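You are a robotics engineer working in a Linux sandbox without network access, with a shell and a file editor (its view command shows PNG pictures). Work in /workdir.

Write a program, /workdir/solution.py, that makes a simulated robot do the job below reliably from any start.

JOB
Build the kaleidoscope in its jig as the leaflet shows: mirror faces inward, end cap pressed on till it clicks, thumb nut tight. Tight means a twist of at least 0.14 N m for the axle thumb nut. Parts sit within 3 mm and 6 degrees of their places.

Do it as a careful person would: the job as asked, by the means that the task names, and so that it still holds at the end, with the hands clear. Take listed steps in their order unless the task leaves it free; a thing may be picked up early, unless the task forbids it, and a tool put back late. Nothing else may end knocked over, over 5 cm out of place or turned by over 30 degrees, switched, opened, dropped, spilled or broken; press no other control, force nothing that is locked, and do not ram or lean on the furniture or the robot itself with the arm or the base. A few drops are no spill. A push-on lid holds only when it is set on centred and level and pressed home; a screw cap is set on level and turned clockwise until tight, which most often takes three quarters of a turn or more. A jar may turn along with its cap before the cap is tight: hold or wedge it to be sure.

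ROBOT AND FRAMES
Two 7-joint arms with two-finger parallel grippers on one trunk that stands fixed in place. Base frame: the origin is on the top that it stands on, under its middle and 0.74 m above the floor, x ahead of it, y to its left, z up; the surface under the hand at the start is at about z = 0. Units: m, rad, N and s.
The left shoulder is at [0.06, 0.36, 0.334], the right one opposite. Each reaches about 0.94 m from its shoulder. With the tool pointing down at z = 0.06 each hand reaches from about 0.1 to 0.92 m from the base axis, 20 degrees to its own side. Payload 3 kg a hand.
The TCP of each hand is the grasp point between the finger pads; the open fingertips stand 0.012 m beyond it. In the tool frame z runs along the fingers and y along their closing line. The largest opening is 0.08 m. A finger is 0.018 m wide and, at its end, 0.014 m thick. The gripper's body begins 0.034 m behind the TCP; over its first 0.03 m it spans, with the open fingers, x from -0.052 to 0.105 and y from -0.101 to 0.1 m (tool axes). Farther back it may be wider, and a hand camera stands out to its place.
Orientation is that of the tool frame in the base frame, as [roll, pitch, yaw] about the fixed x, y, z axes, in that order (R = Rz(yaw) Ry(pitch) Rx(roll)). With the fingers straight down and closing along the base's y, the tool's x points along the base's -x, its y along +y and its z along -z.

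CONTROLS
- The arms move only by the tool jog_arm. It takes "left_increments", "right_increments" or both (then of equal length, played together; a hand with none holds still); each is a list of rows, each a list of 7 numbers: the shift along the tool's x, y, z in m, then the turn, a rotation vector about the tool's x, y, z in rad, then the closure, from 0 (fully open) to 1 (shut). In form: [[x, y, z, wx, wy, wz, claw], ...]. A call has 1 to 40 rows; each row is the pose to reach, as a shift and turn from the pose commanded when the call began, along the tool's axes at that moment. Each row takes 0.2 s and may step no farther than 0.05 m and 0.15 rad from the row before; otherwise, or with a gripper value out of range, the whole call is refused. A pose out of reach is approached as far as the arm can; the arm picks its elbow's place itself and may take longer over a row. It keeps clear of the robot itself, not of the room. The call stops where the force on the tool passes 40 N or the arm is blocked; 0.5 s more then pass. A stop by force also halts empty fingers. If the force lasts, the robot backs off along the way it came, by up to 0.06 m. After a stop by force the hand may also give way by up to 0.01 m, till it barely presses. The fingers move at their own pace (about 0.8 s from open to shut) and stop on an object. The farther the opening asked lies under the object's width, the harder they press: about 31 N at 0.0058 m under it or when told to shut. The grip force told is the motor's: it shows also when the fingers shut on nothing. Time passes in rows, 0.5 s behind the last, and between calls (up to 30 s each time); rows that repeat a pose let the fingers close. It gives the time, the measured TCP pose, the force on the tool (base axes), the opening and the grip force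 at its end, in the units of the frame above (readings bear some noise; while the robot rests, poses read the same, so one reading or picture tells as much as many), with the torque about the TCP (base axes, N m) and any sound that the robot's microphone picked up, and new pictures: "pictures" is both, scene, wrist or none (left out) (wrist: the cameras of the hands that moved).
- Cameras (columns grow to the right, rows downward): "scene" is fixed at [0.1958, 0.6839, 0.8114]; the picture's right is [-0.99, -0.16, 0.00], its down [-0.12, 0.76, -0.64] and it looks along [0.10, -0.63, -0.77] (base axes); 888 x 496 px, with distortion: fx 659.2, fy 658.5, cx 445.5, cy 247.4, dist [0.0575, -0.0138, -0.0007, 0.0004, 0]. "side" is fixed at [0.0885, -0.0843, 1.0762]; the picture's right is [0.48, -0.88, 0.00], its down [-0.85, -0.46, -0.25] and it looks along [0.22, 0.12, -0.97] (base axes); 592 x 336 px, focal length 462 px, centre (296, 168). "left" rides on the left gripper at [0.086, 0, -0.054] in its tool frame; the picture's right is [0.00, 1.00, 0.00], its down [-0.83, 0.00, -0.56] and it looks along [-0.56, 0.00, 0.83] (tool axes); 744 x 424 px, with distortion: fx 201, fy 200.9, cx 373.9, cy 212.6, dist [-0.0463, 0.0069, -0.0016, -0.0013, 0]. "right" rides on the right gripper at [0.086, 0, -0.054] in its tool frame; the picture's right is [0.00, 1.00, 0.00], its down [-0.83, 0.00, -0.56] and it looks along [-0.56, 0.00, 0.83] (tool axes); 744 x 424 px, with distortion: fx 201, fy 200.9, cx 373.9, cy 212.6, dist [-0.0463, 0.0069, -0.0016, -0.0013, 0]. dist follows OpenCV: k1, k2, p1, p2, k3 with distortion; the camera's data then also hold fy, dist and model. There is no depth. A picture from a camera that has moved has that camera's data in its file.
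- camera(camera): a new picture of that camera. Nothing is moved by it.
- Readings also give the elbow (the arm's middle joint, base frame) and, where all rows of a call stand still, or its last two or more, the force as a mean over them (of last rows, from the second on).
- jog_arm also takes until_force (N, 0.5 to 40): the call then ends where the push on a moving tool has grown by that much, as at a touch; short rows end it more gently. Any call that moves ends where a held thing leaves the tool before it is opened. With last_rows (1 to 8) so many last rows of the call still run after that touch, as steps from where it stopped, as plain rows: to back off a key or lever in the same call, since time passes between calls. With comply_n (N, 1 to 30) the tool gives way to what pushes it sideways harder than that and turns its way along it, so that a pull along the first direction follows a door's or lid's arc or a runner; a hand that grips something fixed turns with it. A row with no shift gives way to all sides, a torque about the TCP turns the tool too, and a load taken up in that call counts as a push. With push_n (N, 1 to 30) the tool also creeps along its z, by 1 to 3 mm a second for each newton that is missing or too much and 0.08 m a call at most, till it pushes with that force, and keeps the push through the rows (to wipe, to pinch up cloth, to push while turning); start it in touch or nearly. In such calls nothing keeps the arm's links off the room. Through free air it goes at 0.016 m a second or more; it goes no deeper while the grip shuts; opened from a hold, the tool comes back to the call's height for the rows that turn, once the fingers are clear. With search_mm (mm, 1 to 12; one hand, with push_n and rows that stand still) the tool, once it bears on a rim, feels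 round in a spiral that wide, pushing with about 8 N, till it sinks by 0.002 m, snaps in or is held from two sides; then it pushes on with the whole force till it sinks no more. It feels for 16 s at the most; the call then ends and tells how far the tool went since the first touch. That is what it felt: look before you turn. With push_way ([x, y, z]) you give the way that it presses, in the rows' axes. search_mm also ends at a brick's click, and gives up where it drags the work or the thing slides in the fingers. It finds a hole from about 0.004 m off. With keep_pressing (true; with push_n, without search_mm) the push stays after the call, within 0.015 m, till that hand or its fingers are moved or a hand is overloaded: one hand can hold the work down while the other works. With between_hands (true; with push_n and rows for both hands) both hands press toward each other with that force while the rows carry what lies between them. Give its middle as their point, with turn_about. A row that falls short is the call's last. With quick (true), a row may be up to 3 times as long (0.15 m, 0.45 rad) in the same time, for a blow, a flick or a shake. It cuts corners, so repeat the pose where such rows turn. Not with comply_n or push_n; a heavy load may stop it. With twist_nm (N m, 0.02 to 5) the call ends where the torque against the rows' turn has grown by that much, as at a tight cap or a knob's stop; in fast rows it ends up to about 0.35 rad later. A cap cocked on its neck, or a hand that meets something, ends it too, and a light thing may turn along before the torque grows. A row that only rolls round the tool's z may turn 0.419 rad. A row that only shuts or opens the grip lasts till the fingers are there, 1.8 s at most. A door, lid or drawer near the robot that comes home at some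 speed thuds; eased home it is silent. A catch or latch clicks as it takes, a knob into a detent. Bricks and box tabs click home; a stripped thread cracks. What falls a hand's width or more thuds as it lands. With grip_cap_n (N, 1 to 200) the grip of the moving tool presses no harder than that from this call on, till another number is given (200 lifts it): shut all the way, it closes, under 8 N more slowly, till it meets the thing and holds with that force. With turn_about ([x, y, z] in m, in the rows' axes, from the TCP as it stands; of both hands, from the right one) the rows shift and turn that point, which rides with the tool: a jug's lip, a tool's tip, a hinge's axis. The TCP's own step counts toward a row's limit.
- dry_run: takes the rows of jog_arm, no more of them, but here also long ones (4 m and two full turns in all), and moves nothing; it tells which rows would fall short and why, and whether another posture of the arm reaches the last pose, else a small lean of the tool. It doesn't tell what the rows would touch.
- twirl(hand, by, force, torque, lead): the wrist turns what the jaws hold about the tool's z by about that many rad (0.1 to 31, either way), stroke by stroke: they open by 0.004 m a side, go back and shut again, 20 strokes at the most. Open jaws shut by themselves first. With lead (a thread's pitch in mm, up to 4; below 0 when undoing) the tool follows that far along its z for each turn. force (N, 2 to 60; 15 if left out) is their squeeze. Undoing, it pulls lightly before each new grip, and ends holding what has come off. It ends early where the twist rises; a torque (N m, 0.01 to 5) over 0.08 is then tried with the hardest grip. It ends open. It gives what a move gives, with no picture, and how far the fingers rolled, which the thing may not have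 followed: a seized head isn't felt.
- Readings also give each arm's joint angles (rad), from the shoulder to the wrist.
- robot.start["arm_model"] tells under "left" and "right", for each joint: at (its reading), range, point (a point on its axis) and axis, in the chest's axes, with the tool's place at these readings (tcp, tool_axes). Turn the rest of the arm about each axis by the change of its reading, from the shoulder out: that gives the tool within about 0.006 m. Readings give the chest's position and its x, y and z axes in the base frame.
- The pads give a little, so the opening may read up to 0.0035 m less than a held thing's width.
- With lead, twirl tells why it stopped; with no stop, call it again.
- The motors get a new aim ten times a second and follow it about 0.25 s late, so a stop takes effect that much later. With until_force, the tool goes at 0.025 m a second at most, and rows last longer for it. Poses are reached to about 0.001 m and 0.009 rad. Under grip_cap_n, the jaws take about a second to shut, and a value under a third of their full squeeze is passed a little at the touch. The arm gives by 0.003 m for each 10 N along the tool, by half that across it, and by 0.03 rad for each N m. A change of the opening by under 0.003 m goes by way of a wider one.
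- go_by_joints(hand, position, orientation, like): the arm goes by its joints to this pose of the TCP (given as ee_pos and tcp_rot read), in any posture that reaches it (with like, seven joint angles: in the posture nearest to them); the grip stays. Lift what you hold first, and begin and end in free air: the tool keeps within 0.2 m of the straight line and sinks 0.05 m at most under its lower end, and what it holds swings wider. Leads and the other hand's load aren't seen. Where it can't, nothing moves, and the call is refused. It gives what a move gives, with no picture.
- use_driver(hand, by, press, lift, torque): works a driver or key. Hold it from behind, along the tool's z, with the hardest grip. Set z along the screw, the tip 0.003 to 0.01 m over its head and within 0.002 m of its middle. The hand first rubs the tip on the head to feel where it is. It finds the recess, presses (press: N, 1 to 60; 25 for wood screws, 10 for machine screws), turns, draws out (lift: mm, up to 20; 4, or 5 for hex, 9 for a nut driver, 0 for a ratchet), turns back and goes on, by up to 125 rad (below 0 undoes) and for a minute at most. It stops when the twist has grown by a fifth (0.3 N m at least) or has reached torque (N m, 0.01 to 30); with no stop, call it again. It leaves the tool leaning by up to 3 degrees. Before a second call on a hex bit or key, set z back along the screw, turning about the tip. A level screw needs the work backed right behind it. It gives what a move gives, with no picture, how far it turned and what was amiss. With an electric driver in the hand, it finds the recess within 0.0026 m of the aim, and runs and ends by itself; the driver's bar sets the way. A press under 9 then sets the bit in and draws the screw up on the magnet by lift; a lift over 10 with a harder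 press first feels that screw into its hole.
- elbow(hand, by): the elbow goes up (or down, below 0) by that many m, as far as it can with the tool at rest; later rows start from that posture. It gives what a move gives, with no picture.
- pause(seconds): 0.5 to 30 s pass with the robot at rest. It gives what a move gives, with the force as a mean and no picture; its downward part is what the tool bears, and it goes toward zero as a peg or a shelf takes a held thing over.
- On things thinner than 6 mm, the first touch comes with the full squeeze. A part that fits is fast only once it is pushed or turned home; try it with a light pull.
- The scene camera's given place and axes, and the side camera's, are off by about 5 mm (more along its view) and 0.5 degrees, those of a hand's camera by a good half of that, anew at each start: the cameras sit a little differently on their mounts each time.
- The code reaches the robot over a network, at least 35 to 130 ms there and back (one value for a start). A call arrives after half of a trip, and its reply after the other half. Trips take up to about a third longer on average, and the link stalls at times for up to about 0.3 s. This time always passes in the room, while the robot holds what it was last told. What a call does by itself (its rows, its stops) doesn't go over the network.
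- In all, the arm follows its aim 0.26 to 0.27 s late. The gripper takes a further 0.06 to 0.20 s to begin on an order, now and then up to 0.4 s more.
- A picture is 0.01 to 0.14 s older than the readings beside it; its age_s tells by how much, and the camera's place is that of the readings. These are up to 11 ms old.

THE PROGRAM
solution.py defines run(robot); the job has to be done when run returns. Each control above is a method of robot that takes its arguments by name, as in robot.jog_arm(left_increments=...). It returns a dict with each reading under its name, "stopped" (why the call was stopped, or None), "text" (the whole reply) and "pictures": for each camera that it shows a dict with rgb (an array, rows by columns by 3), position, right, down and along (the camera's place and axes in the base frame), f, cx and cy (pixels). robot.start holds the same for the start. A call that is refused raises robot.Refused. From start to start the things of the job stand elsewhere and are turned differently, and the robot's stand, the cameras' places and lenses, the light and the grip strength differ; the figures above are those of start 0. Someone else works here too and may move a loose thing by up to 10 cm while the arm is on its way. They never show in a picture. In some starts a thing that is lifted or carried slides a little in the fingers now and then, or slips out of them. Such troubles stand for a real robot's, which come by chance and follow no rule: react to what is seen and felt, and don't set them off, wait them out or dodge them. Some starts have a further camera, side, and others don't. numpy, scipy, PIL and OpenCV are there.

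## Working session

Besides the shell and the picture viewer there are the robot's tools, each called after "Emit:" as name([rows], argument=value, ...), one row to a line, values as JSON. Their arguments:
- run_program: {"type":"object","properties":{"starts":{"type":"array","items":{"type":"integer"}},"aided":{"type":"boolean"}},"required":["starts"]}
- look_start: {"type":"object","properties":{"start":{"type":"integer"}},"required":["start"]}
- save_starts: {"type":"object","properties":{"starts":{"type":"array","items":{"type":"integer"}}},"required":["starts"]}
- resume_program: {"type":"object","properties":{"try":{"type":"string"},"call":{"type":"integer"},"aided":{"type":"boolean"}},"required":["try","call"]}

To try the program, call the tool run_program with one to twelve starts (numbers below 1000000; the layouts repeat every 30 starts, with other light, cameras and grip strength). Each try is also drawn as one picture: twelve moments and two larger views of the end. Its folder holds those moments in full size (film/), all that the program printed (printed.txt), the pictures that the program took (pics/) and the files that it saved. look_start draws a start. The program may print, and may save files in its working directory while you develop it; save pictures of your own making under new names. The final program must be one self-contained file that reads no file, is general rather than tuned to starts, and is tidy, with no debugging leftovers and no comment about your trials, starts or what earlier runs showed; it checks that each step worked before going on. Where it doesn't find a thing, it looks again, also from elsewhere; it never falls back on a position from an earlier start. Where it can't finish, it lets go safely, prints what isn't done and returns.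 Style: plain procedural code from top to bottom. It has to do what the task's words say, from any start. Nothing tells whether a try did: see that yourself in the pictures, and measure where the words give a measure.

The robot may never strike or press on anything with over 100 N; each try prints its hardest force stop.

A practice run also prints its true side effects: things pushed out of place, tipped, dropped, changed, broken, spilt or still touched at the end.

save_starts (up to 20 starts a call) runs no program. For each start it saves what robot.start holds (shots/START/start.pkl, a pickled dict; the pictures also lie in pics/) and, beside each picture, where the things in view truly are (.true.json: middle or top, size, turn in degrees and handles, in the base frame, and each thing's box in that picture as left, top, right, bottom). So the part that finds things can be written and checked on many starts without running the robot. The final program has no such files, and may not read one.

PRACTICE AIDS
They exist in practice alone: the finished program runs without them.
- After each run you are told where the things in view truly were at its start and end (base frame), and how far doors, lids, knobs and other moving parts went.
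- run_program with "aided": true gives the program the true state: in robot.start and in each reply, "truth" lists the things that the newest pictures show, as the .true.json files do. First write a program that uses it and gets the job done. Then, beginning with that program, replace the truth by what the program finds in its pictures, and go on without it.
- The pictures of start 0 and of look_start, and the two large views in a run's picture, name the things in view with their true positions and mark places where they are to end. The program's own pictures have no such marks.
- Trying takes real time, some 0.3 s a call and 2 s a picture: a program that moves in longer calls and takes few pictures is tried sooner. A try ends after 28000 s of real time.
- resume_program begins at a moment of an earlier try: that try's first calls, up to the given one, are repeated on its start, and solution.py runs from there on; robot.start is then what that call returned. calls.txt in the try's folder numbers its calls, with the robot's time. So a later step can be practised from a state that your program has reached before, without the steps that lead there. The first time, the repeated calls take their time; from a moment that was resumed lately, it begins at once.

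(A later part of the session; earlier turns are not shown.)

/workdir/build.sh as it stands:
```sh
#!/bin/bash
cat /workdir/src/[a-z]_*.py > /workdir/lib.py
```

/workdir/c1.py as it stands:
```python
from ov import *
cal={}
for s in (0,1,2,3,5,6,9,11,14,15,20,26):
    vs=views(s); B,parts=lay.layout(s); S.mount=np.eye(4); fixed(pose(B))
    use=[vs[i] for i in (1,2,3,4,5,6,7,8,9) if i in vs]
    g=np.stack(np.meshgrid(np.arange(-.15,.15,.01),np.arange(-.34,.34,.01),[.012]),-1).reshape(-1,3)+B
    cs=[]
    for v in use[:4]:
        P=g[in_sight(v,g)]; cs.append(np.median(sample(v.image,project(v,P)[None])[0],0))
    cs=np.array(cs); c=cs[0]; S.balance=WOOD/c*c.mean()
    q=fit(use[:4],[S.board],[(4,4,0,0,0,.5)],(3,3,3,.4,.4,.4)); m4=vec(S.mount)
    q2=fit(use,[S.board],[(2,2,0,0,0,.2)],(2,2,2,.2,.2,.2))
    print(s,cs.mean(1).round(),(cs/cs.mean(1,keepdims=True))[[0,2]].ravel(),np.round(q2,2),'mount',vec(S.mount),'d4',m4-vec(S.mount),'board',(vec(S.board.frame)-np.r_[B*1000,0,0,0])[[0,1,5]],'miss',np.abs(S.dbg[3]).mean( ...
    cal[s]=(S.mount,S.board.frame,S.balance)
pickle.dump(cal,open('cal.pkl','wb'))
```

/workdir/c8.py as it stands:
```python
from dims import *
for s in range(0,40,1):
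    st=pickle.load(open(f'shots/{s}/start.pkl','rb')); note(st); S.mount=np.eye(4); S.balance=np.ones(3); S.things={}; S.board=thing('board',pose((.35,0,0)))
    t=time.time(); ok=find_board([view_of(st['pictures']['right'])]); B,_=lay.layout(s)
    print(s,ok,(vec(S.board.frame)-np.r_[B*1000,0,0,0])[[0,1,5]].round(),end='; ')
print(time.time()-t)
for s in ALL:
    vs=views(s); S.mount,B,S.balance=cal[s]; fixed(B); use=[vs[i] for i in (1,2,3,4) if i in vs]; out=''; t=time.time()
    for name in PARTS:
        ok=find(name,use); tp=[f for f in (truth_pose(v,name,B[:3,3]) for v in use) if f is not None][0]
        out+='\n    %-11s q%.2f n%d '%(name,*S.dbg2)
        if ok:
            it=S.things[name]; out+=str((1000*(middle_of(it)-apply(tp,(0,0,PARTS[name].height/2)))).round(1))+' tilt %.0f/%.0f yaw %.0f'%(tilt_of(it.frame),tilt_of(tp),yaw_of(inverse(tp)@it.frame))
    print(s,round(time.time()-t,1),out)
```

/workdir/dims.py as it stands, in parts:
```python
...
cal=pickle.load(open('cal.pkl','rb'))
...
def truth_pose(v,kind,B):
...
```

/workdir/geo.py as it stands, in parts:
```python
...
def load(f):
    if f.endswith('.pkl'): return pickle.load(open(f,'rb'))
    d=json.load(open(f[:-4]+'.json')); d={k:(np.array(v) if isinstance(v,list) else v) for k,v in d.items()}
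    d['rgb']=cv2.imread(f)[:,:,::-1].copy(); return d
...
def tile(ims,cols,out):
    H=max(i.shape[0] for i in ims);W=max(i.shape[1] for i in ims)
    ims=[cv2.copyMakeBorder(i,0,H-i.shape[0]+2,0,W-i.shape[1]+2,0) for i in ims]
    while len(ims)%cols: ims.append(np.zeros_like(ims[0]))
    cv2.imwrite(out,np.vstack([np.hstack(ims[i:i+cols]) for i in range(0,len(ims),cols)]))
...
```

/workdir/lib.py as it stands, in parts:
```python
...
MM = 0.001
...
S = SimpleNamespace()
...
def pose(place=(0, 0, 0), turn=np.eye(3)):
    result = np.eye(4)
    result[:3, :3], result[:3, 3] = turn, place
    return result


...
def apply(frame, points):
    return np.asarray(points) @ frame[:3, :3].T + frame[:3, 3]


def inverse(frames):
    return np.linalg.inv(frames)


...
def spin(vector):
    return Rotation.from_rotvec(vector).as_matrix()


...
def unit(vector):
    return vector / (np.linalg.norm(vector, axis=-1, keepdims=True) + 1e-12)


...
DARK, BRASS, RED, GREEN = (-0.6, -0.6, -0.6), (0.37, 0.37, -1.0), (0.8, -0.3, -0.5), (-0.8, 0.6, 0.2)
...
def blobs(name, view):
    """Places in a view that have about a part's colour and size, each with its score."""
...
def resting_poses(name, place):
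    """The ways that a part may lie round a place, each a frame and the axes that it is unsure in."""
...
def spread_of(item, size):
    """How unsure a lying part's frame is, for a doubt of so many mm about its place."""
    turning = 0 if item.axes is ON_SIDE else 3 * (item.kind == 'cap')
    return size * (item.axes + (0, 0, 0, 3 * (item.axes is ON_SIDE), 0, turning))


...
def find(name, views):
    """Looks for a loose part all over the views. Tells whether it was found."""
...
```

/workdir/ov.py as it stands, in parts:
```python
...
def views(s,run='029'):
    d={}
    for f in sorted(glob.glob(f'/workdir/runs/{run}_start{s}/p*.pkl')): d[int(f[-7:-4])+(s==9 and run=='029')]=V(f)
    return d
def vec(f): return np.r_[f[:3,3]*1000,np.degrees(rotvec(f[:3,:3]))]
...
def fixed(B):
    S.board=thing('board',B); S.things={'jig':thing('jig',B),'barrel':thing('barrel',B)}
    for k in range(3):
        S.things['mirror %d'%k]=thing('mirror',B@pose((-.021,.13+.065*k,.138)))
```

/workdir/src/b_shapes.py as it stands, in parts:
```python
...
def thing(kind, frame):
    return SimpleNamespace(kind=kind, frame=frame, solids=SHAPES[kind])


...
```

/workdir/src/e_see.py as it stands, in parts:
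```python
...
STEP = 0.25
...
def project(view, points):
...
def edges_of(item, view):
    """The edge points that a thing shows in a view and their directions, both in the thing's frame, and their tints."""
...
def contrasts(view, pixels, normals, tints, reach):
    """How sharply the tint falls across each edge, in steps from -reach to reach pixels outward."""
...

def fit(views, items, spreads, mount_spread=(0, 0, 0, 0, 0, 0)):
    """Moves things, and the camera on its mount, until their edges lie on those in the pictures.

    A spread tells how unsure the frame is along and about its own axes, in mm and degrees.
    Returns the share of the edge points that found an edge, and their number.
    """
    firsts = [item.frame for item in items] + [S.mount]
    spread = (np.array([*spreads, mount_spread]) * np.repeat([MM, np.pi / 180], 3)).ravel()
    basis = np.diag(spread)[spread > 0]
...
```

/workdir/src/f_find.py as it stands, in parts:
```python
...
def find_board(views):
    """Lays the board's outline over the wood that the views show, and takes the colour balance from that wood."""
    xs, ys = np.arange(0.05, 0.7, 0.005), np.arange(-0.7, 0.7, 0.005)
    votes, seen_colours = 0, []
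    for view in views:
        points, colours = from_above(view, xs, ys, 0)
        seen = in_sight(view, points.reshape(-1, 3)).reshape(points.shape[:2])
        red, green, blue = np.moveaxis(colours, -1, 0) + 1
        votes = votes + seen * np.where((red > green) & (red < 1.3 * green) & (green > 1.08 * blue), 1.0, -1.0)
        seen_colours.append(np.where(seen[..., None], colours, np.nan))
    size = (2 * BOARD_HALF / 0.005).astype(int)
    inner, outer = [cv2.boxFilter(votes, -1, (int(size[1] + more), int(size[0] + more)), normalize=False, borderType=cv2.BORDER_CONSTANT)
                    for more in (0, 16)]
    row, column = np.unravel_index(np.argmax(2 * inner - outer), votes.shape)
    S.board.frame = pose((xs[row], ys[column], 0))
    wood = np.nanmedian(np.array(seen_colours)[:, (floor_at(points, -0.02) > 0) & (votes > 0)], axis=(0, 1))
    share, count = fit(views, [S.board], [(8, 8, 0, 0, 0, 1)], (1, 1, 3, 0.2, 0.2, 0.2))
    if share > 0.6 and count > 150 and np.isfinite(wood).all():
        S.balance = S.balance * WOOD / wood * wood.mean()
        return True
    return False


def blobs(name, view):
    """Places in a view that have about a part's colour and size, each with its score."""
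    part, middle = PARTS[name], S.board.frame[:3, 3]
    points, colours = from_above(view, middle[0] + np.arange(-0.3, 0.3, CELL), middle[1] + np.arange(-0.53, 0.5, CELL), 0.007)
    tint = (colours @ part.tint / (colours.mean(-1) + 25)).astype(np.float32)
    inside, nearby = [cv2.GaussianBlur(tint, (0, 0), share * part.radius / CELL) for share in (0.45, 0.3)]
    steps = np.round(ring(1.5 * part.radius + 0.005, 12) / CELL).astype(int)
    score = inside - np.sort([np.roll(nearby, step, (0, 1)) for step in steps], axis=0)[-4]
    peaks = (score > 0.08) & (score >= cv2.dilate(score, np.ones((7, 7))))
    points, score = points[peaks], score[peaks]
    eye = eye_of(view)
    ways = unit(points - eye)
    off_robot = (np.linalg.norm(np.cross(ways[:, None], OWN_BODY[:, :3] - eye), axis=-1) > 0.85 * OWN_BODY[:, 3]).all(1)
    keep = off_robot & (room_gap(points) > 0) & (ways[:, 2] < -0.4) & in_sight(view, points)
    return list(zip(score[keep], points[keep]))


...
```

```bash
cd /workdir && python - <<'E'
p='/workdir/src/e_see.py'; s=open(p).read()
a=s.index("def fit(")
s=s[:a]+'''def best_change(peaks, slopes, amounts, change, search):
    """The change of the unknowns that brings most edge points onto peaks of contrast, and how well each then lies."""
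    reach = (peaks.shape[1] - 1) / 2 * STEP
    random = np.random.default_rng(0)
    for scale in (1, 0.4, 0.15) if search else ():
        table = gaussian_filter1d(maximum_filter1d(peaks, 3 + 2 * int(reach * scale / 4)), 1.5)
        tries = change + search * scale * np.r_[[0 * change], random.normal(size=(700, len(change)))]
        columns = np.clip((slopes @ tries.T + reach) / STEP + 0.5, 0, peaks.shape[1] - 1).astype(int)
        change = tries[np.argmax(np.take_along_axis(table, columns, 1).sum(0) - ((amounts + tries) ** 2).sum(1))]
    for width in (1.0, 0.8, 0.6, 0.6, 0.6):
        misses = np.arange(peaks.shape[1]) * STEP - reach - (slopes @ change)[:, None]
        pulls = peaks * np.exp(-0.5 * (misses / width) ** 2)
        pull = pulls.sum(1)
        weights, misses = 4 * pull / (pull + 0.3), (pulls * misses).sum(1) / (pull + 1e-9)
        change = change + np.linalg.solve((slopes.T * weights) @ slopes + np.eye(len(change)), slopes.T @ (weights * misses) - amounts - change)
    S.dbg = 0, 0, 0, misses, pull
    return change, np.minimum(pull / 0.5, 1)


def fit(views, items, spreads, mount_spread=(0, 0, 0, 0, 0, 0)):
    """Moves things, and the camera on its mount, until their edges lie on those in the pictures.

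    A spread tells how unsure a frame is along and about its own axes, in mm and degrees.
    Returns the share of the edge points that found an edge, and their number.
    """
    firsts = [item.frame for item in items] + [S.mount]
    spread = (np.array([*spreads, mount_spread]) * np.repeat([MM, np.pi / 180], 3)).ravel()
    basis = np.diag(spread)[spread > 0]

    def place(amounts):
        *frames, S.mount = [first @ pose(change[:3], spin(change[3:])) for first, change in zip(firsts, (amounts @ basis).reshape(-1, 6))]
        for item, frame in zip(items, frames):
            item.frame = frame

    def pixels_at(amounts, ahead=0.0):
        place(amounts)
        return [project(view, apply(item.frame, points + ahead * ways)) for view, item, points, ways, _ in edges]

    amounts, swell = np.zeros(len(basis)), 0.0
    for search in (1.0, 0.25, 0.0):
        edges = [(view, item, *edges_of(item, view)) for view in views for item in items]
        edges = [edge for edge in edges if len(edge[2])]
        if not edges:
            return 0.0, 0
        pixels = pixels_at(amounts)
        normals = [unit(ahead - here)[:, ::-1] * (-1, 1) for ahead, here in zip(pixels_at(amounts, 1e-4), pixels)]
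        slopes = np.array([((np.concatenate(pixels_at(amounts + step)) - np.concatenate(pixels)) * np.concatenate(normals)).sum(1)
                           for step in 0.01 * np.eye(len(basis))]).T / 0.01
        reach = int(min(3 + 2.5 * search * np.median(np.linalg.norm(slopes, axis=1)), 30))
        contrast = np.concatenate([contrasts(edge[0], here, normal, edge[4], reach) for edge, here, normal in zip(edges, pixels, normals)])
        peaks = np.where(contrast >= maximum_filter1d(contrast, 5), contrast ** 2 / (contrast ** 2 + 0.06 ** 2), 0)
        # Blur makes a whole outline look a little larger or smaller, which is one more unknown.
        change, found = best_change(peaks, np.c_[slopes, np.full(len(slopes), 0.15)], np.r_[amounts, 0], np.r_[0 * amounts, swell], search)
        amounts, swell = amounts + change[:-1], change[-1]
        place(amounts)
    return found.mean(), len(found)
'''
open(p,'w').write(s)
p='/workdir/src/f_find.py'; s=open(p).read()
s=s.replace("tint = (colours @ part.tint / (colours.mean(-1) + 25)).astype(np.float32)","vivid = np.ptp(colours, axis=-1) * (-0.5 if part.tint is DARK else 0.7)\n    tint = ((colours @ part.tint + vivid) / (colours.mean(-1) + 25)).astype(np.float32)")
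s=s.replace("(red > green) & (red < 1.3 * green) & (green > 1.08 * blue)","(red > 0.97 * green) & (red < 1.4 * green) & (red > 1.15 * blue)")
open(p,'w').write(s)
E
./build.sh; python c1.py | cut -c 60- ; python c8.py
```

```text
 0.97 3870.  ] mount [-1.6  -1.34 -5.12  0.15  0.09 -0.04] d4 [-0.17  0.17  0.03  0.01  0.03  0.03] board [-0.29  0.87  0.03] miss 0.17
 1. 3859.] mount [ 2.37 -0.09 -3.8   0.27  0.17 -0.27] d4 [-0.15  0.47  0.22  0.03  0.03 -0.01] board [ 0.11 -0.52 -0.03] miss 0.13
 1. 3976.] mount [ 1.18 -0.22  3.63 -0.15 -0.06 -0.1 ] d4 [ 0.15 -0.32 -0.19 -0.04  0.01  0.07] board [ 0.2  -0.59  0.07] miss 0.09
 1. 3837.] mount [-0.04  1.01 -0.3  -0.21  0.05  0.2 ] d4 [0.17 0.31 0.19 0.03 0.   0.04] board [ 0.12 -0.84  0.04] miss 0.14
 0.97 3807.  ] mount [-3.01  0.88 -2.97 -0.07 -0.25  0.31] d4 [ 0.31  0.33 -0.32  0.03 -0.01  0.05] board [0.48 0.02 0.08] miss 0.15
 0.94 3893.  ] mount [ 2.18 -0.92 -2.08  0.03  0.08  0.31] d4 [-0.31 -0.13  0.13 -0.02  0.05  0.03] board [-0.1  -0.15  0.01] miss 0.2
 0.96 3437.  ] mount [-1.47  2.15  0.37 -0.02  0.2   0.25] d4 [ 0.48  0.57  0.2   0.08 -0.06 -0.03] board [ 0.5  -0.24 -0.03] miss 0.22
  0.95 3845.  ] mount [-1.87  2.33 -1.26  0.39  0.07 -0.09] d4 [ 0.11 -0.04 -0.23 -0.01  0.    0.04] board [-0.09  1.09  0.07] miss 0.2
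  0.98 3814.  ] mount [-2.    1.95 -1.52 -0.2  -0.08 -0.04] d4 [ 0.42  0.19  0.08  0.03 -0.03  0.03] board [-0.7  -1.79 -0.06] miss 0.2
  1. 3897.] mount [-0.    2.44  2.82 -0.21  0.16 -0.09] d4 [-0.92  0.3   0.03  0.02  0.08 -0.08] board [-0.79  1.36  0.01] miss 0.14
  0.98 3822.  ] mount [ 0.39  2.27 -1.31  0.26 -0.03  0.19] d4 [-0.27 -0.04 -0.05 -0.02  0.01 -0.07] board [-0.95  0.56  0.01] miss 0.12
  0.97 3860.  ] mount [ 0.14  0.97 -0.78 -0.24 -0.39 -0.02] d4 [0.06 0.42 0.11 0.03 0.01 0.02] board [-1.03  0.21 -0.03] miss 0.17
0 True [ 3.  4. -0.]; 1 True [ 2. -2. -0.]; 2 True [-1. -2.  0.]; 3 True [-1. -3.  0.]; 4 True [-4. -2. -0.]; 5 True [-1.  3.  0.]; 6 True [ 1. -5.  0.]; 7 True [-3.  0.  0.]; 8 True [-2. -0.  0.]; 9 True [-2.  2.  0.]; 10 False [354. 157.  -1.]; 11 True [-1.  5. -0.]; 12 True [-1. -4. -0.]; 13 True [-3. -3.  0.]; 14 True [-3.  2. -0.]; 15 True [-3.  1. -0.]; 16 False [202.  86.  -2.]; 17 True [1. 0. 0.]; 18 True [ 1. -1. -0.]; 19 False [ 3. -1. -0.]; 20 True [-2.  1.  0.]; 21 True [-1. -1. -0.]; 22 False [221. -10.  -1.]; 23 True [ 2. 21. -0.]; 24 True [ 3. -2.  0.]; 25 True [-3. 15.  0.]; 26 True [-2.  3.  0.]; 27 False [379. 128.  -1.]; 28 True [ 2. 11. -0.]; 29 True [ 0.  2. -1.]; 30 True [3. 0. 0.]; 31 False [163.  -7.   0.]; 32 True [-3. -3.  0.]; 33 True [-3. -1. -0.]; 34 True [ 2. 23.  0.]; 35 True [-1. -2.  0.]; 36 True [-3. -2.  0.]; 37 True [ 2. -5. -0.]; 38 True [2. 0. 0.]; 39 True [ 1. -3.  0.]; 0.10174250602722168
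0 3.3 
    red wheel   q0.96 n1 [-0.   0.3  0. ] tilt 0/0 yaw 0
    green wheel q0.21 n5 
    cap         q0.90 n1 [0.5 0.3 0. ] tilt 0/0 yaw 1
    nut         q0.77 n5 [ 1.  -0.2  0. ] tilt 0/0 yaw 147
    spacer      q0.95 n1 [-0.2  0.6  0. ] tilt 0/0 yaw -131
1 1.8 
    red wheel   q0.96 n1 [ 0.2 -1.1  0. ] tilt 0/0 yaw 0
    green wheel q0.91 n1 [-0.5 -0.3  0. ] tilt 0/0 yaw 0
    cap         q0.97 n1 [ 1.1 -0.7  0. ] tilt 0/0 yaw -119
    nut         q0.97 n1 [-0.1 -0.6  0. ] tilt 0/0 yaw -1
    spacer      q0.96 n1 [-0.  -0.5  0. ] tilt 0/0 yaw -76
2 3.0 
    red wheel   q0.97 n1 [ 0.5 -1.3  0. ] tilt 0/0 yaw -0
    green wheel q0.95 n1 [ 0.5 -0.8  0. ] tilt 0/0 yaw 0
    cap         q0.91 n2 [0.5 0.9 0. ] tilt 0/0 yaw 120
    nut         q0.94 n4 [ 0.2 -0.3  0. ] tilt 0/0 yaw 120
    spacer      q0.93 n1 [ 0.3 -0.6  0. ] tilt 0/0 yaw -122
3 1.7 
    red wheel   q0.90 n1 [ 0.4 -1.2  0. ] tilt 0/0 yaw -0
    green wheel q0.75 n5 [ 0.4 -0.5  0. ] tilt 0/0 yaw -1
    cap         q0.96 n1 [ 0.8 -0.7  0. ] tilt 0/0 yaw -120
    nut         q0.96 n1 [ 0.5 -0.7  0. ] tilt 0/0 yaw 110
    spacer      q0.84 n1 [ 0.9 -1.1  0. ] tilt 0/0 yaw -164
5 1.9 
    red wheel   q0.85 n1 [ 0.6 -0.6  0. ] tilt 0/0 yaw -0
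    green wheel q0.91 n1 [ 0.4 -0.4  0.6] tilt 19/18 yaw -0
    cap         q0.91 n1 [ 1.5 -0.8  0. ] tilt 0/0 yaw 0
    nut         q0.96 n1 [1. 0. 0.] tilt 0/0 yaw -94
    spacer      q0.96 n1 [ 1.1 -0.4  0. ] tilt 0/0 yaw 25
6 1.9 
    red wheel   q0.94 n1 [-0.3 -0.8  0.4] tilt 18/16 yaw -1
    green wheel q0.92 n1 [-0.  -0.6  0. ] tilt 0/0 yaw -0
    cap         q0.98 n1 [ 0.3 -0.7  0. ] tilt 0/0 yaw -120
    nut         q0.97 n1 [-0.  -0.6  0. ] tilt 0/0 yaw -155
    spacer      q0.92 n1 [-0.1 -0.4  0. ] tilt 0/0 yaw -88
9 2.3 
    red wheel   q0.95 n1 [ 0.6 -0.   0.4] tilt 15/14 yaw -0
    green wheel q0.85 n1 [-0.1 -0.7  0. ] tilt 0/0 yaw -1
    cap         q0.95 n1 [ 0.8 -0.5  0. ] tilt 0/0 yaw 120
    nut         q0.95 n4 [0.5 0.2 0. ] tilt 0/0 yaw -81
    spacer      q0.91 n1 [0.9 0.2 1. ] tilt 90/90 yaw -0
11 3.5 
    red wheel   q0.95 n1 [-0.9  0.5  0.7] tilt 18/16 yaw 1
    green wheel q0.90 n1 [0.2 0.9 0. ] tilt 0/0 yaw -0
    cap         q0.87 n1 [0.7 1.3 0. ] tilt 0/0 yaw 0
    nut         q0.82 n5 [0.4 0.7 0. ] tilt 0/0 yaw 128
    spacer      q0.96 n1 [0.  1.2 0. ] tilt 0/0 yaw 59
14 1.7 
    red wheel   q0.95 n1 [-1.4 -1.5  0. ] tilt 0/0 yaw -0
    green wheel q0.88 n1 [ 0.1 -1.7  0. ] tilt 0/0 yaw -0
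    cap         q0.93 n1 [ 0.5 -2.  -0. ] tilt 0/0 yaw 121
    nut         q0.97 n1 [-0.9 -1.6  0. ] tilt 0/0 yaw -10
    spacer      q0.92 n1 [-0.5 -1.7  0. ] tilt 0/0 yaw 125
15 2.8 
    red wheel   q0.95 n1 [-0.7  0.4  0. ] tilt 0/0 yaw 0
    green wheel q0.85 n1 [-0.9  1.1  0. ] tilt 0/0 yaw -1
    cap         q0.97 n1 [-0.6  1.5  0. ] tilt 0/0 yaw -120
    nut         q0.87 n4 [-5.8  0.9  0.3] tilt 90/90 yaw 0
    spacer      q0.95 n1 [-1.  1.  0.] tilt 0/0 yaw 78
20 1.8 
    red wheel   q0.83 n1 [-0.9  0.3  0. ] tilt 0/0 yaw 0
    green wheel q0.91 n1 [-0.3  0.3  0. ] tilt 0/0 yaw 0
    cap         q0.91 n1 [-0.4 -0.7 -0.1] tilt 3/0 yaw -0
    nut         q0.97 n1 [-0.7  0.6  0. ] tilt 0/0 yaw -113
    spacer      q0.96 n1 [-0.7  0.4  0. ] tilt 0/0 yaw -8
26 2.8 
    red wheel   q0.96 n1 [-0.8 -0.1  0. ] tilt 0/0 yaw -1
    green wheel q0.79 n5 [-1.1 -0.2  0. ] tilt 0/0 yaw 0
    cap         q0.97 n2 [-0.  -0.4 -0. ] tilt 0/0 yaw -120
    nut         q0.85 n3 [-0.6  0.2  0. ] tilt 0/0 yaw -19
    spacer      q0.92 n1 [-0.7  0.2  0. ] tilt 0/0 yaw -137
```

```bash
cd /workdir && cat > c9.py <<'E'
from dims import *
s,name=0,'green wheel'
vs=views(s); S.mount,B,S.balance=cal[s]; fixed(B); use=[vs[i] for i in (1,2,3,4) if i in vs]
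tp=[f for f in (truth_pose(v,name,B[:3,3]) for v in use) if f is not None][0]
find('red wheel',use)
print([(round(float(a),2),(p-tp[:3,3]).round(3).tolist()) for a,p in sorted([b for v in use for b in blobs(name,v)],key=lambda b:-b[0])[:20]])
for f,ax in resting_poses(name,tp[:3,3]):
    it=thing(name,f); it.axes=ax; print(fit(use,[it],[spread_of(it,4)]),vec(inverse(tp)@it.frame))
ims=[cv2.resize(pickle.load(open(f'shots/{s}/start.pkl','rb'))['pictures']['right']['rgb'][:,:,::-1],None,fx=.6,fy=.6,interpolation=cv2.INTER_AREA) for s in (10,16,19,22,27,31)]
tile(ims,3,'v/a.png')
E
python c9.py
```

```text
[(0.55, [-0.138, -0.156, -0.004]), (0.44, [-0.123, -0.159, -0.004]), (0.44, [-0.123, -0.159, -0.004]), (0.32, [-0.113, 0.569, -0.004]), (0.32, [-0.111, 0.569, -0.004]), (0.32, [0.259, 0.306, -0.004]), (0.32, [0.257, 0.109, -0.004]), (0.3, [0.257, 0.311, -0.004]), (0.29, [-0.138, 0.554, -0.004]), (0.29, [-0.138, 0.536, -0.004]), (0.28, [0.259, 0.249, -0.004]), (0.27, [0.257, 0.414, -0.004]), (0.26, [0.257, 0.431, -0.004]), (0.26, [0.257, 0.316, -0.004]), (0.26, [-0.108, 0.489, -0.004]), (0.25, [0.259, 0.291, -0.004]), (0.25, [0.259, 0.276, -0.004]), (0.25, [0.257, 0.299, -0.004]), (0.25, [0.259, 0.386, -0.004]), (0.25, [0.012, -0.006, -0.004])]
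(np.float64(0.4231114511892084), 179) [  -1.36    5.03    2.24   -6.45   21.76 -145.61]
(np.float64(0.9154274167983835), 184) [   0.82   -1.17   -0.01    0.18   -1.79 -146.99]
```

View /workdir/v/a.png

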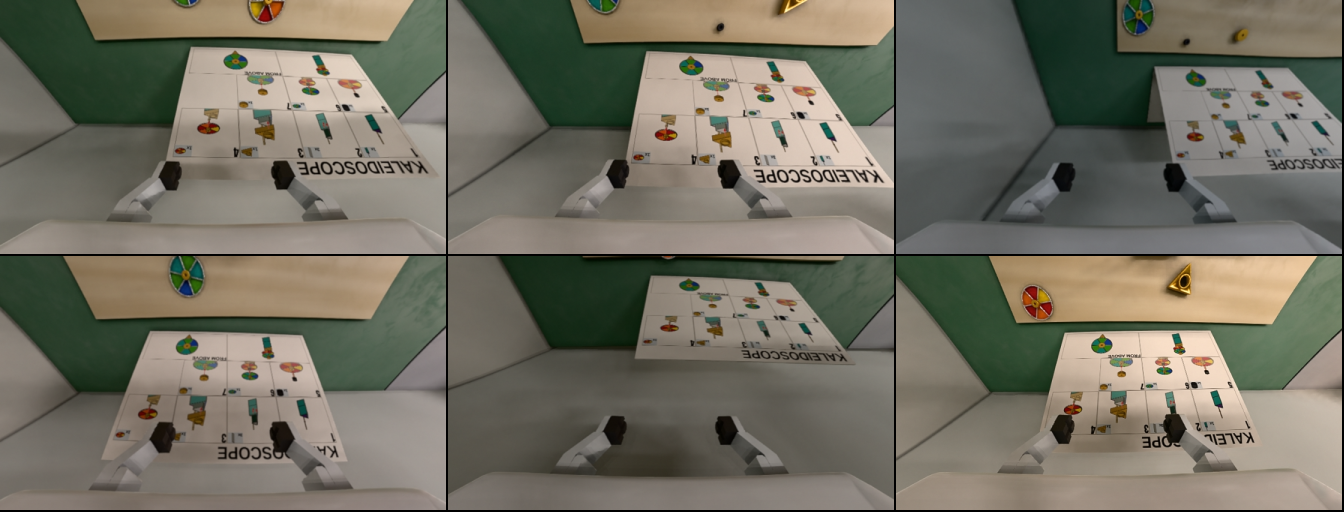

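```bash
cd /workdir && cat runs/012_start0/solution.py | cut -c1-260; echo ------; cut -c1-200 runs/012_start0/printed.txt | head -40; echo ------; cat runs/026_start0/solution.py | cut -c1-260; cut -c1-330 runs/026_start0/printed.txt | head -30; echo -----; cat runs/028_start0/solution.py | cut -c1-260;  cut -c1-260 runs/028_start0/printed.txt | head -30
```

```text
import sys
sys.path.insert(0,'/workdir')
from dl import *
def run(robot):
    init(robot); h='right'
    go('left',V(0.30,0.68,0.42),DOWN)
    B=V(.32,.07,0)
    go(h,V(0.40,0.05,0.33),Rz(90)@DOWN)
    for k,(ang,lean) in enumerate([(0,-35),(-120,20),(-240,20)]):
        R=Ry(lean)@Rz(180)@DOWN
        go(h,V(0.36,0.10,0.30),Rz(90)@DOWN,hold=0)
        go(h,V(0.36,0.15,0.30),Rz(170)@DOWN,hold=0)
        m=B+V(-.021,.13+.065*k,0.139)
        go(h,m+V(0,0,.12),R,claw=claw_for(.044)); snap(h)
        go(h,m+V(0,0,.03),R,hold=0)
        fine(h,m,R,step=.01,tries=2)
        go(h,claw=1,hold=5)
        go(h,m+V(0,0,.03),step=.005)
        go(h,m+V(0,0,.145),step=.02); snap(h); truth('mirror')
        a=B+Rz(ang)@V(.0111,0,0.245)
        go(h,a+V(0,0,.04),Rz(ang/2)@R,hold=0)
        R=Rz(ang)@R
        go(h,a+V(0,0,.04),R); snap(h)
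        for dx,dy in [(0,0),(-1,0),(1,0),(0,1),(0,-1),(1,1),(1,-1),(-1,1),(-1,-1)]:
            q=a+Rz(ang)@V(dx,dy,0)/1000
            fine(h,q+V(0,0,.005),R,tries=2,step=.01)
            r=go(h,S['aim'][h][0]+V(0,0,-.02),step=.002,until_force=3,tag='  down')
            if not r['stopped']: break
            go(h,S['aim'][h][0]*V(1,1,0)+V(0,0,a[2]+.006),hold=0,tag='  up')
        snap(h)
        r=go(h,S['aim'][h][0]*V(1,1,0)+V(0,0,.135),step=.004,until_force=6,tag='  DEEP'); snap(h); truth('mirror')
        go(h,S['aim'][h][0]+V(0,0,.002))
        go(h,claw=claw_for(.042),hold=4); snap(h); truth('mirror')
        go(h,S['aim'][h][0]*V(1,1,0)+V(0,0,.26),step=.02,until_force=10); snap(h)
    print(S['last']['right_joint angles'],S['last']['right_elbow'])
------
go l [299.4 679.2 420.8] e [-0.6 -0.8  0.8] [-1. -0.  1.] F [-0.48, 0.49, -0.07] M [0.03, 0.04, -0.01] w 0.08 0.1  
go r [400.3  48.7 329.9] e [ 0.3 -1.3 -0.1] [-4. -1. -0.] F [-0.31, 0.31, -0.07] M [-0.03, 0.01, 0.01] w 0.0804 0.2  
go r [360.2 101.  300.8] e [0.2 1.  0.8] [-6. -2. -1.] F [-0.2, -0.3, -0.6] M [0.0, -0.03, 0.01] w 0.0804 0.1  
go r [360.6 149.7 300. ] e [ 0.6 -0.3  0. ] [-4. -1.  4.] F [-0.1, -0.1, 0.3] M [0.01, -0.01, -0.01] w 0.0804 0.1  
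go r [299.7 201.7 259.9] e [0.7 1.7 0.9] [-1.  2. -1.] F [0.11, -0.02, -0.07] M [-0.01, -0.01, 0.0] w 0.0438 0.0  
go r [299.5 201.  170. ] e [0.5 1.  1. ] [ 0. -0.  0.] F [0.5, -0.8, 0.2] M [-0.03, -0.03, -0.01] w 0.0438 0.0  
go r [299.5 200.5 139. ] e [0.5 0.5 0. ] [-1.  2. -1.] F [0.24, -0.35, -0.02] M [0.0, -0.03, -0.01] w 0.0438 0.1  
 dith r [299.  199.2 141.6] e [ 0.4 -0.4 -0.4] [-1.  2. -1.] F [-0.4, 0.1, 0.6] M [-0.02, 0.03, -0.02] w 0.0438 0.1  
 fine r [299.  199.9 138.9] e [ 0.4  0.3 -0.1] [-1.  2. -1.] F [-0.09, -0.04, -0.11] M [0.01, -0.02, 0.01] w 0.0438 0.0  
go r [299.1 199.9 138.9] e [ 0.5  0.3 -0.1] [-1.  2. -1.] F [0.13, 0.06, 0.43] M [0.02, 0.01, -0.01] w 0.0314 30.3  
go r [298.5 200.9 168.2] e [-0.5  0.9 -0.8] [-1.  2. -1.] F [-0.07, -0.08, -0.03] M [0.03, -0.02, -0.01] w 0.0314 31.5  
go r [298.8 200.5 284.1] e [-0.2  0.5  0.1] [-1.  2. -1.] F [0.1, 0.43, -0.32] M [-0.01, 0.0, -0.01] w 0.0314 31.1  
   truth mirror strip [0.298, 0.201, 0.222] -90.0 1 [0.161, 0.283]
   truth mirror strip [0.299, 0.265, 0.077] -90.0 1 [0.016, 0.138]
   truth mirror strip [0.299, 0.33, 0.077] -90.0 1 [0.016, 0.138]
go r [332.7  69.6 285.9] e [ 1.6 -0.4  0.9] [ 0.  2. -2.] F [-0.1, 0.7, 0.1] M [-0.02, 0.01, 0.01] w 0.0314 31.5  
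go r [332.7  70.  285.9] e [1.6 0.  0.9] [-1.  2. -1.] F [-0.3, 0.2, -0.23] M [0.05, -0.01, 0.01] w 0.0314 30.6  
go r [330.9  69.9 250.2] e [-0.2 -0.1  0.2] [-1.  2. -1.] F [0.12, 0.07, -0.28] M [-0.02, 0.02, 0.0] w 0.0314 30.7  
  down r [331.2  70.7 229.7] e [ 0.1  0.7 -0.3] [-1.  2. -1.] F [0.12, 0.16, -0.4] M [-0.01, 0.0, 0.0] w 0.0314 31.2  
  DEEP r [331.   70.1 138.1] e [-0.1  0.1  3.1] [0. 2. 0.] F [1.2, -0.5, 1.5] M [0.01, -0.01, 0.0] w 0.0314 30.5 stopped in row 25 (right hand): the force on the tool changed by as much as was asked; 
   truth mirror strip [0.331, 0.07, 0.076] -90.0 1 [0.015, 0.137]
   truth mirror strip [0.299, 0.265, 0.077] -90.0 1 [0.016, 0.138]
   truth mirror strip [0.299, 0.33, 0.077] -90.0 1 [0.016, 0.138]
go r [331.5  69.3 140. ] e [ 0.5 -0.8 -0.1] [0. 0. 0.] F [0.44, 0.33, -0.29] M [0.03, 0.0, 0.02] w 0.0314 30.6  
go r [331.5  69.3 139.9] e [ 0.5 -0.8 -0.2] [0. 0. 0.] F [-0.16, -0.05, -0.04] M [0.0, -0.01, 0.0] w 0.0425 0.1  
   truth mirror strip [0.332, 0.07, 0.076] -90.0 0 [0.015, 0.137]
   truth mirror strip [0.299, 0.265, 0.077] -90.0 1 [0.016, 0.138]
   truth mirror strip [0.299, 0.33, 0.077] -90.0 1 [0.016, 0.138]
go r [330.9  69.5 259.4] e [-0.1 -0.6 -0.6] [0. 0. 0.] F [0.14, 0.24, 0.01] M [0.02, 0.0, -0.01] w 0.0425 0.0  
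go r [360.7  99.6 300.1] e [ 0.7 -0.4  0.1] [ 2.  2. -3.] F [-0.1, -0.1, 0.0] M [0.03, 0.0, 0.0] w 0.0425 0.1  
go r [360.1 150.  299.7] e [ 0.1  0.  -0.3] [-2. -5.  5.] F [-0.2, -0.4, 0.6] M [0.03, 0.01, -0.03] w 0.0425 0.0  
go r [299.5 264.3 257.3] e [ 0.5 -0.7 -1.7] [-1. -0. -3.] F [-0.26, 0.72, 0.31] M [-0.03, 0.01, -0.02] w 0.0443 0.0  
go r [300.3 265.2 170.5] e [1.3 0.2 1.5] [ 1. -0. -4.] F [0.4, 0.1, 0.1] M [-0.01, -0.01, 0.02] w 0.0443 0.0  
go r [300.  265.1 139.7] e [1.  0.1 0.7] [-1. -0. -3.] F [-0.07, -0.04, -0.05] M [-0.01, 0.01, 0.02] w 0.0443 0.0  
 dith r [299.2 264.7 141.8] e [ 1.  -0.2  0.4] [-1. -0. -4.] F [0.2, 0.6, 0.0] M [0.0, -0.01, 0.0] w 0.0443 0.1  
 fine r [299.1 264.7 139.2] e [ 0.9 -0.2  0.8] [-2. -2. -2.] F [0.09, 0.0, 0.05] M [0.03, 0.0, -0.01] w 0.0443 0.0  
go r [299.2 264.7 139.2] e [ 1.  -0.2  0.8] [-2. -2. -2.] F [-0.16, 0.05, 0.15] M [0.01, -0.01, 0.01] w 0.0312 31.4  
go r [300.  265.4 169.3] e [1.  0.4 0.3] [-2. -2. -2.] F [0.18, 0.1, -0.18] M [0.01, 0.0, 0.0] w 0.0312 31.1  
go r [300.7 263.3 284.2] e [ 1.7 -1.7  0.2] [ 0. -0. -5.] F [-0.2, -0.01, -0.05] M [-0.01, 0.03, -0.01] w 0.0312 31.0  
   truth mirror strip [0.332, 0.07, 0.076] -90.0 0 [0.015, 0.137]
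------
import sys
sys.path.insert(0,'/workdir')
from dv import *
def tw(**k):
    r=note(S.robot.twirl(hand='right',**k)); S.aim=S.tool; rep('twirl'); print('   ',{a:b for a,b in r.items() if not a.startswith(('left_','right_','chest')) and a not in('text','truth','pictures')}); snap(); tr('nut'); tr('barrel')
def run(robot):
    boot(robot,1.)
    S.board=thing('board',pose((.32,.07,0))); S.things={'barrel':thing('barrel',pose((.32,.07,0)))}
    jog(shifted(S.aim,(0,0,-.016)),step=.002,until_force=3); rep('down'); snap(); tr('nut')
    tw(by=6.28,force=15,torque=.2,lead=.8)
    tw(by=12.56,force=15,torque=.2,lead=.8)
    tw(by=25,force=15,torque=.2,lead=.8)
down t 620.0 [343.2  70.5 209.5] e [0. 0. 0.] [0. 0. 0.] F [1.7, 0.3, -0.2] w 0.0241 [ 0.862  0.077  0.126  2.32  -0.014  0.745  0.473] stopped in row 6 (right hand): the force on the tool changed by as much as was asked; the commanded  
   truth axle thumb nut [0.343, 0.07, 0.201] 112.0 0 [0.194, 0.208]
twirl t 647.9 [342.1  68.9 209. ] e [0. 0. 0.] [0. 0. 0.] F [-0.4, 0.4, 0.3] w 0.0381 [ 0.714  0.073  0.276  2.33  -0.035  0.737  0.482]  
    {'stopped': None, 't': 647.9, 'fingers rolled': 6.283, 'strokes': 3}
   truth axle thumb nut [0.343, 0.07, 0.201] 113.0 0 [0.194, 0.208]
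   truth kaleidoscope barrel [0.317, 0.07, 0.106] -90.0 0 [0.012, 0.201]
twirl t 699.0 [342.6  69.  208.8] e [0. 0. 0.] [0. 0. 0.] F [0.0, -0.5, -0.7] w 0.0382 [ 0.583  0.075  0.408  2.337 -0.059  0.723  0.497]  
    {'stopped': None, 't': 699.0, 'fingers rolled': 12.566, 'strokes': 5}
   truth axle thumb nut [0.343, 0.07, 0.199] 114.0 0 [0.192, 0.206]
   truth kaleidoscope barrel [0.317, 0.07, 0.106] -90.0 0 [0.012, 0.201]
twirl t 761.3 [342.9  69.8 207.4] e [0. 0. 0.] [0. 0. 0.] F [0.4, 0.0, 0.6] w 0.038 [ 0.593  0.082  0.401  2.328 -0.082  0.735  1.745]  
    {'stopped': None, 't': 761.3, 'fingers rolled': 16.93, 'strokes': 6}
   truth axle thumb nut [0.343, 0.07, 0.197] -141.0 0 [0.19, 0.204]
   truth kaleidoscope barrel [0.317, 0.07, 0.106] -91.0 0 [0.012, 0.201]
-----
import sys
sys.path.insert(0,'/workdir')
from dv import *
def tw(**k):
    r=note(S.robot.twirl(hand='right',**k)); S.aim=S.tool; rep('twirl'); print('   ',{a:b for a,b in r.items() if not a.startswith(('left_','right_','chest')) and a not in('text','truth','pictures')},r['right_moment']); snap(); tr('nut'); tr('barrel')
def run(robot):
    boot(robot,.5)
    S.board=thing('board',pose((.32,.07,0))); S.things={'barrel':thing('barrel',pose((.32,.07,0)))}
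    g=pose((.3432,.0705,.205),rot('z',yaw_of(S.tool)+180)@DOWN); jog(g); rep('jog'); settle(g); rep('settle')
    tw(by=12.56,force=15,torque=.2,lead=.8)
    tw(by=3,force=15,torque=.2,lead=.8)
    set_opening(0); rep('shut')
    for k in range(6):
        jog(S.aim@pose((0,0,0),rot('z',1.5))); rep('turn'); r=stand(4); print(r['right_moment'],r['right_mean force']); snap(); tr('nut'); tr('barrel')
jog t 762.6 [343.   70.3 204.8] e [-0.2 -0.2 -0.2] [ 2.  3. -1.] F [-0.5, 0.8, -0.1] w 0.0402 [ 0.586  0.091  0.401  2.325 -0.047  0.733  1.716]  
settle t 763.5 [343.   70.4 204.9] e [-0.2 -0.1 -0.1] [ 2.  3. -1.] F [0.4, 0.3, -1.3] w 0.0402 [ 0.586  0.091  0.401  2.325 -0.049  0.733  1.716]  
twirl t 822.4 [343.1  69.3 203.8] e [0. 0. 0.] [0. 0. 0.] F [0.3, 0.0, 0.3] w 0.0379 [ 0.428  0.096  0.559  2.334 -0.063  0.721 -1.051] the twist at the wrist rose to the torque asked for 
    {'stopped': 'the twist at the wrist rose to the torque asked for', 't': 822.4, 'fingers rolled': 7.697, 'strokes': 6} [0.0, -0.05, 0.02]
   truth axle thumb nut [0.343, 0.071, 0.197] 112.0 0 [0.19, 0.204]
   truth kaleidoscope barrel [0.317, 0.07, 0.106] -90.0 0 [0.012, 0.201]
twirl t 840.7 [343.   69.  203.7] e [0. 0. 0.] [0. 0. 0.] F [0.1, -0.7, -0.4] w 0.0379 [ 0.482  0.091  0.506  2.337 -0.058  0.716 -0.147]  
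    {'stopped': None, 't': 840.7, 'fingers rolled': 3.002, 'strokes': 3} [0.0, 0.0, 0.0]
   truth axle thumb nut [0.343, 0.07, 0.197] 111.0 0 [0.19, 0.204]
   truth kaleidoscope barrel [0.317, 0.07, 0.106] -91.0 0 [0.012, 0.201]
shut t 842.9 [343.   69.  203.7] e [0. 0. 0.] [0. 0. 0.] F [-0.1, 0.7, -0.2] w 0.0237 [ 0.482  0.091  0.506  2.337 -0.058  0.716 -0.147]  
turn t 844.1 [342.9  69.  203.7] e [-0.1  0.   0. ] [-1. -2.  4.] F [-0.6, 0.7, 0.4] w 0.0237 [ 0.483  0.091  0.504  2.337 -0.059  0.714 -0.12 ]  
[-0.04, 0.01, 0.16] [-0.51, 0.04, 0.27]
   truth axle thumb nut [0.343, 0.07, 0.197] 111.0 0 [0.19, 0.204]
   truth kaleidoscope barrel [0.317, 0.07, 0.106] -91.0 0 [0.012, 0.201]
turn t 847.0 [342.9  69.1 203.8] e [-0.1  0.1  0.1] [-1. -2. 11.] F [1.0, -0.2, 0.6] w 0.0237 [ 0.483  0.089  0.503  2.337 -0.061  0.714 -0.099]  
[-0.03, -0.06, 0.24] [-0.1, 0.37, 0.06]
   truth axle thumb nut [0.343, 0.07, 0.197] 111.0 0 [0.19, 0.204]
   truth kaleidoscope barrel [0.317, 0.07, 0.106] -91.0 0 [0.012, 0.201]
turn t 849.9 [343.   69.3 203.8] e [0.  0.3 0.1] [-3.  4. 11.] F [0.0, -0.8, 0.3] w 0.0237 [ 0.485  0.093  0.501  2.334 -0.056  0.723 -0.079]  
[-0.02, -0.06, 0.31] [0.34, 0.54, 0.6]
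   truth axle thumb nut [0.343, 0.07, 0.197] 111.0 0 [0.19, 0.204]
   truth kaleidoscope barrel [0.317, 0.07, 0.106] -91.0 0 [0.012, 0.201]
turn t 852.7 [342.6  69.  203.9] e [-0.4  0.   0.2] [-3.  0.  7.] F [2.7, 0.2, 0.0] w 0.0238 [ 0.487  0.091  0.501  2.335 -0.058  0.719 -0.047]  
[-0.02, -0.05, 0.33] [2.74, 0.0, 0.15]
   truth axle thumb nut [0.343, 0.07, 0.197] 111.0 0 [0.19, 0.204]
   truth kaleidoscope barrel [0.317, 0.07, 0.106] -91.0 0 [0.012, 0.201]
turn t 855.6 [342.4  68.7 203.9] e [-0.6 -0.3  0.2] [ 5. -1.  7.] F [1.7, -0.1, -0.7] w 0.0237 [ 0.487  0.087  0.499  2.34  -0.052  0.71  -0.024]  
[-0.03, -0.05, 0.25] [1.46, 0.15, 0.0]
   truth axle thumb nut [0.343, 0.07, 0.197] 111.0 0 [0.19, 0.204]
```

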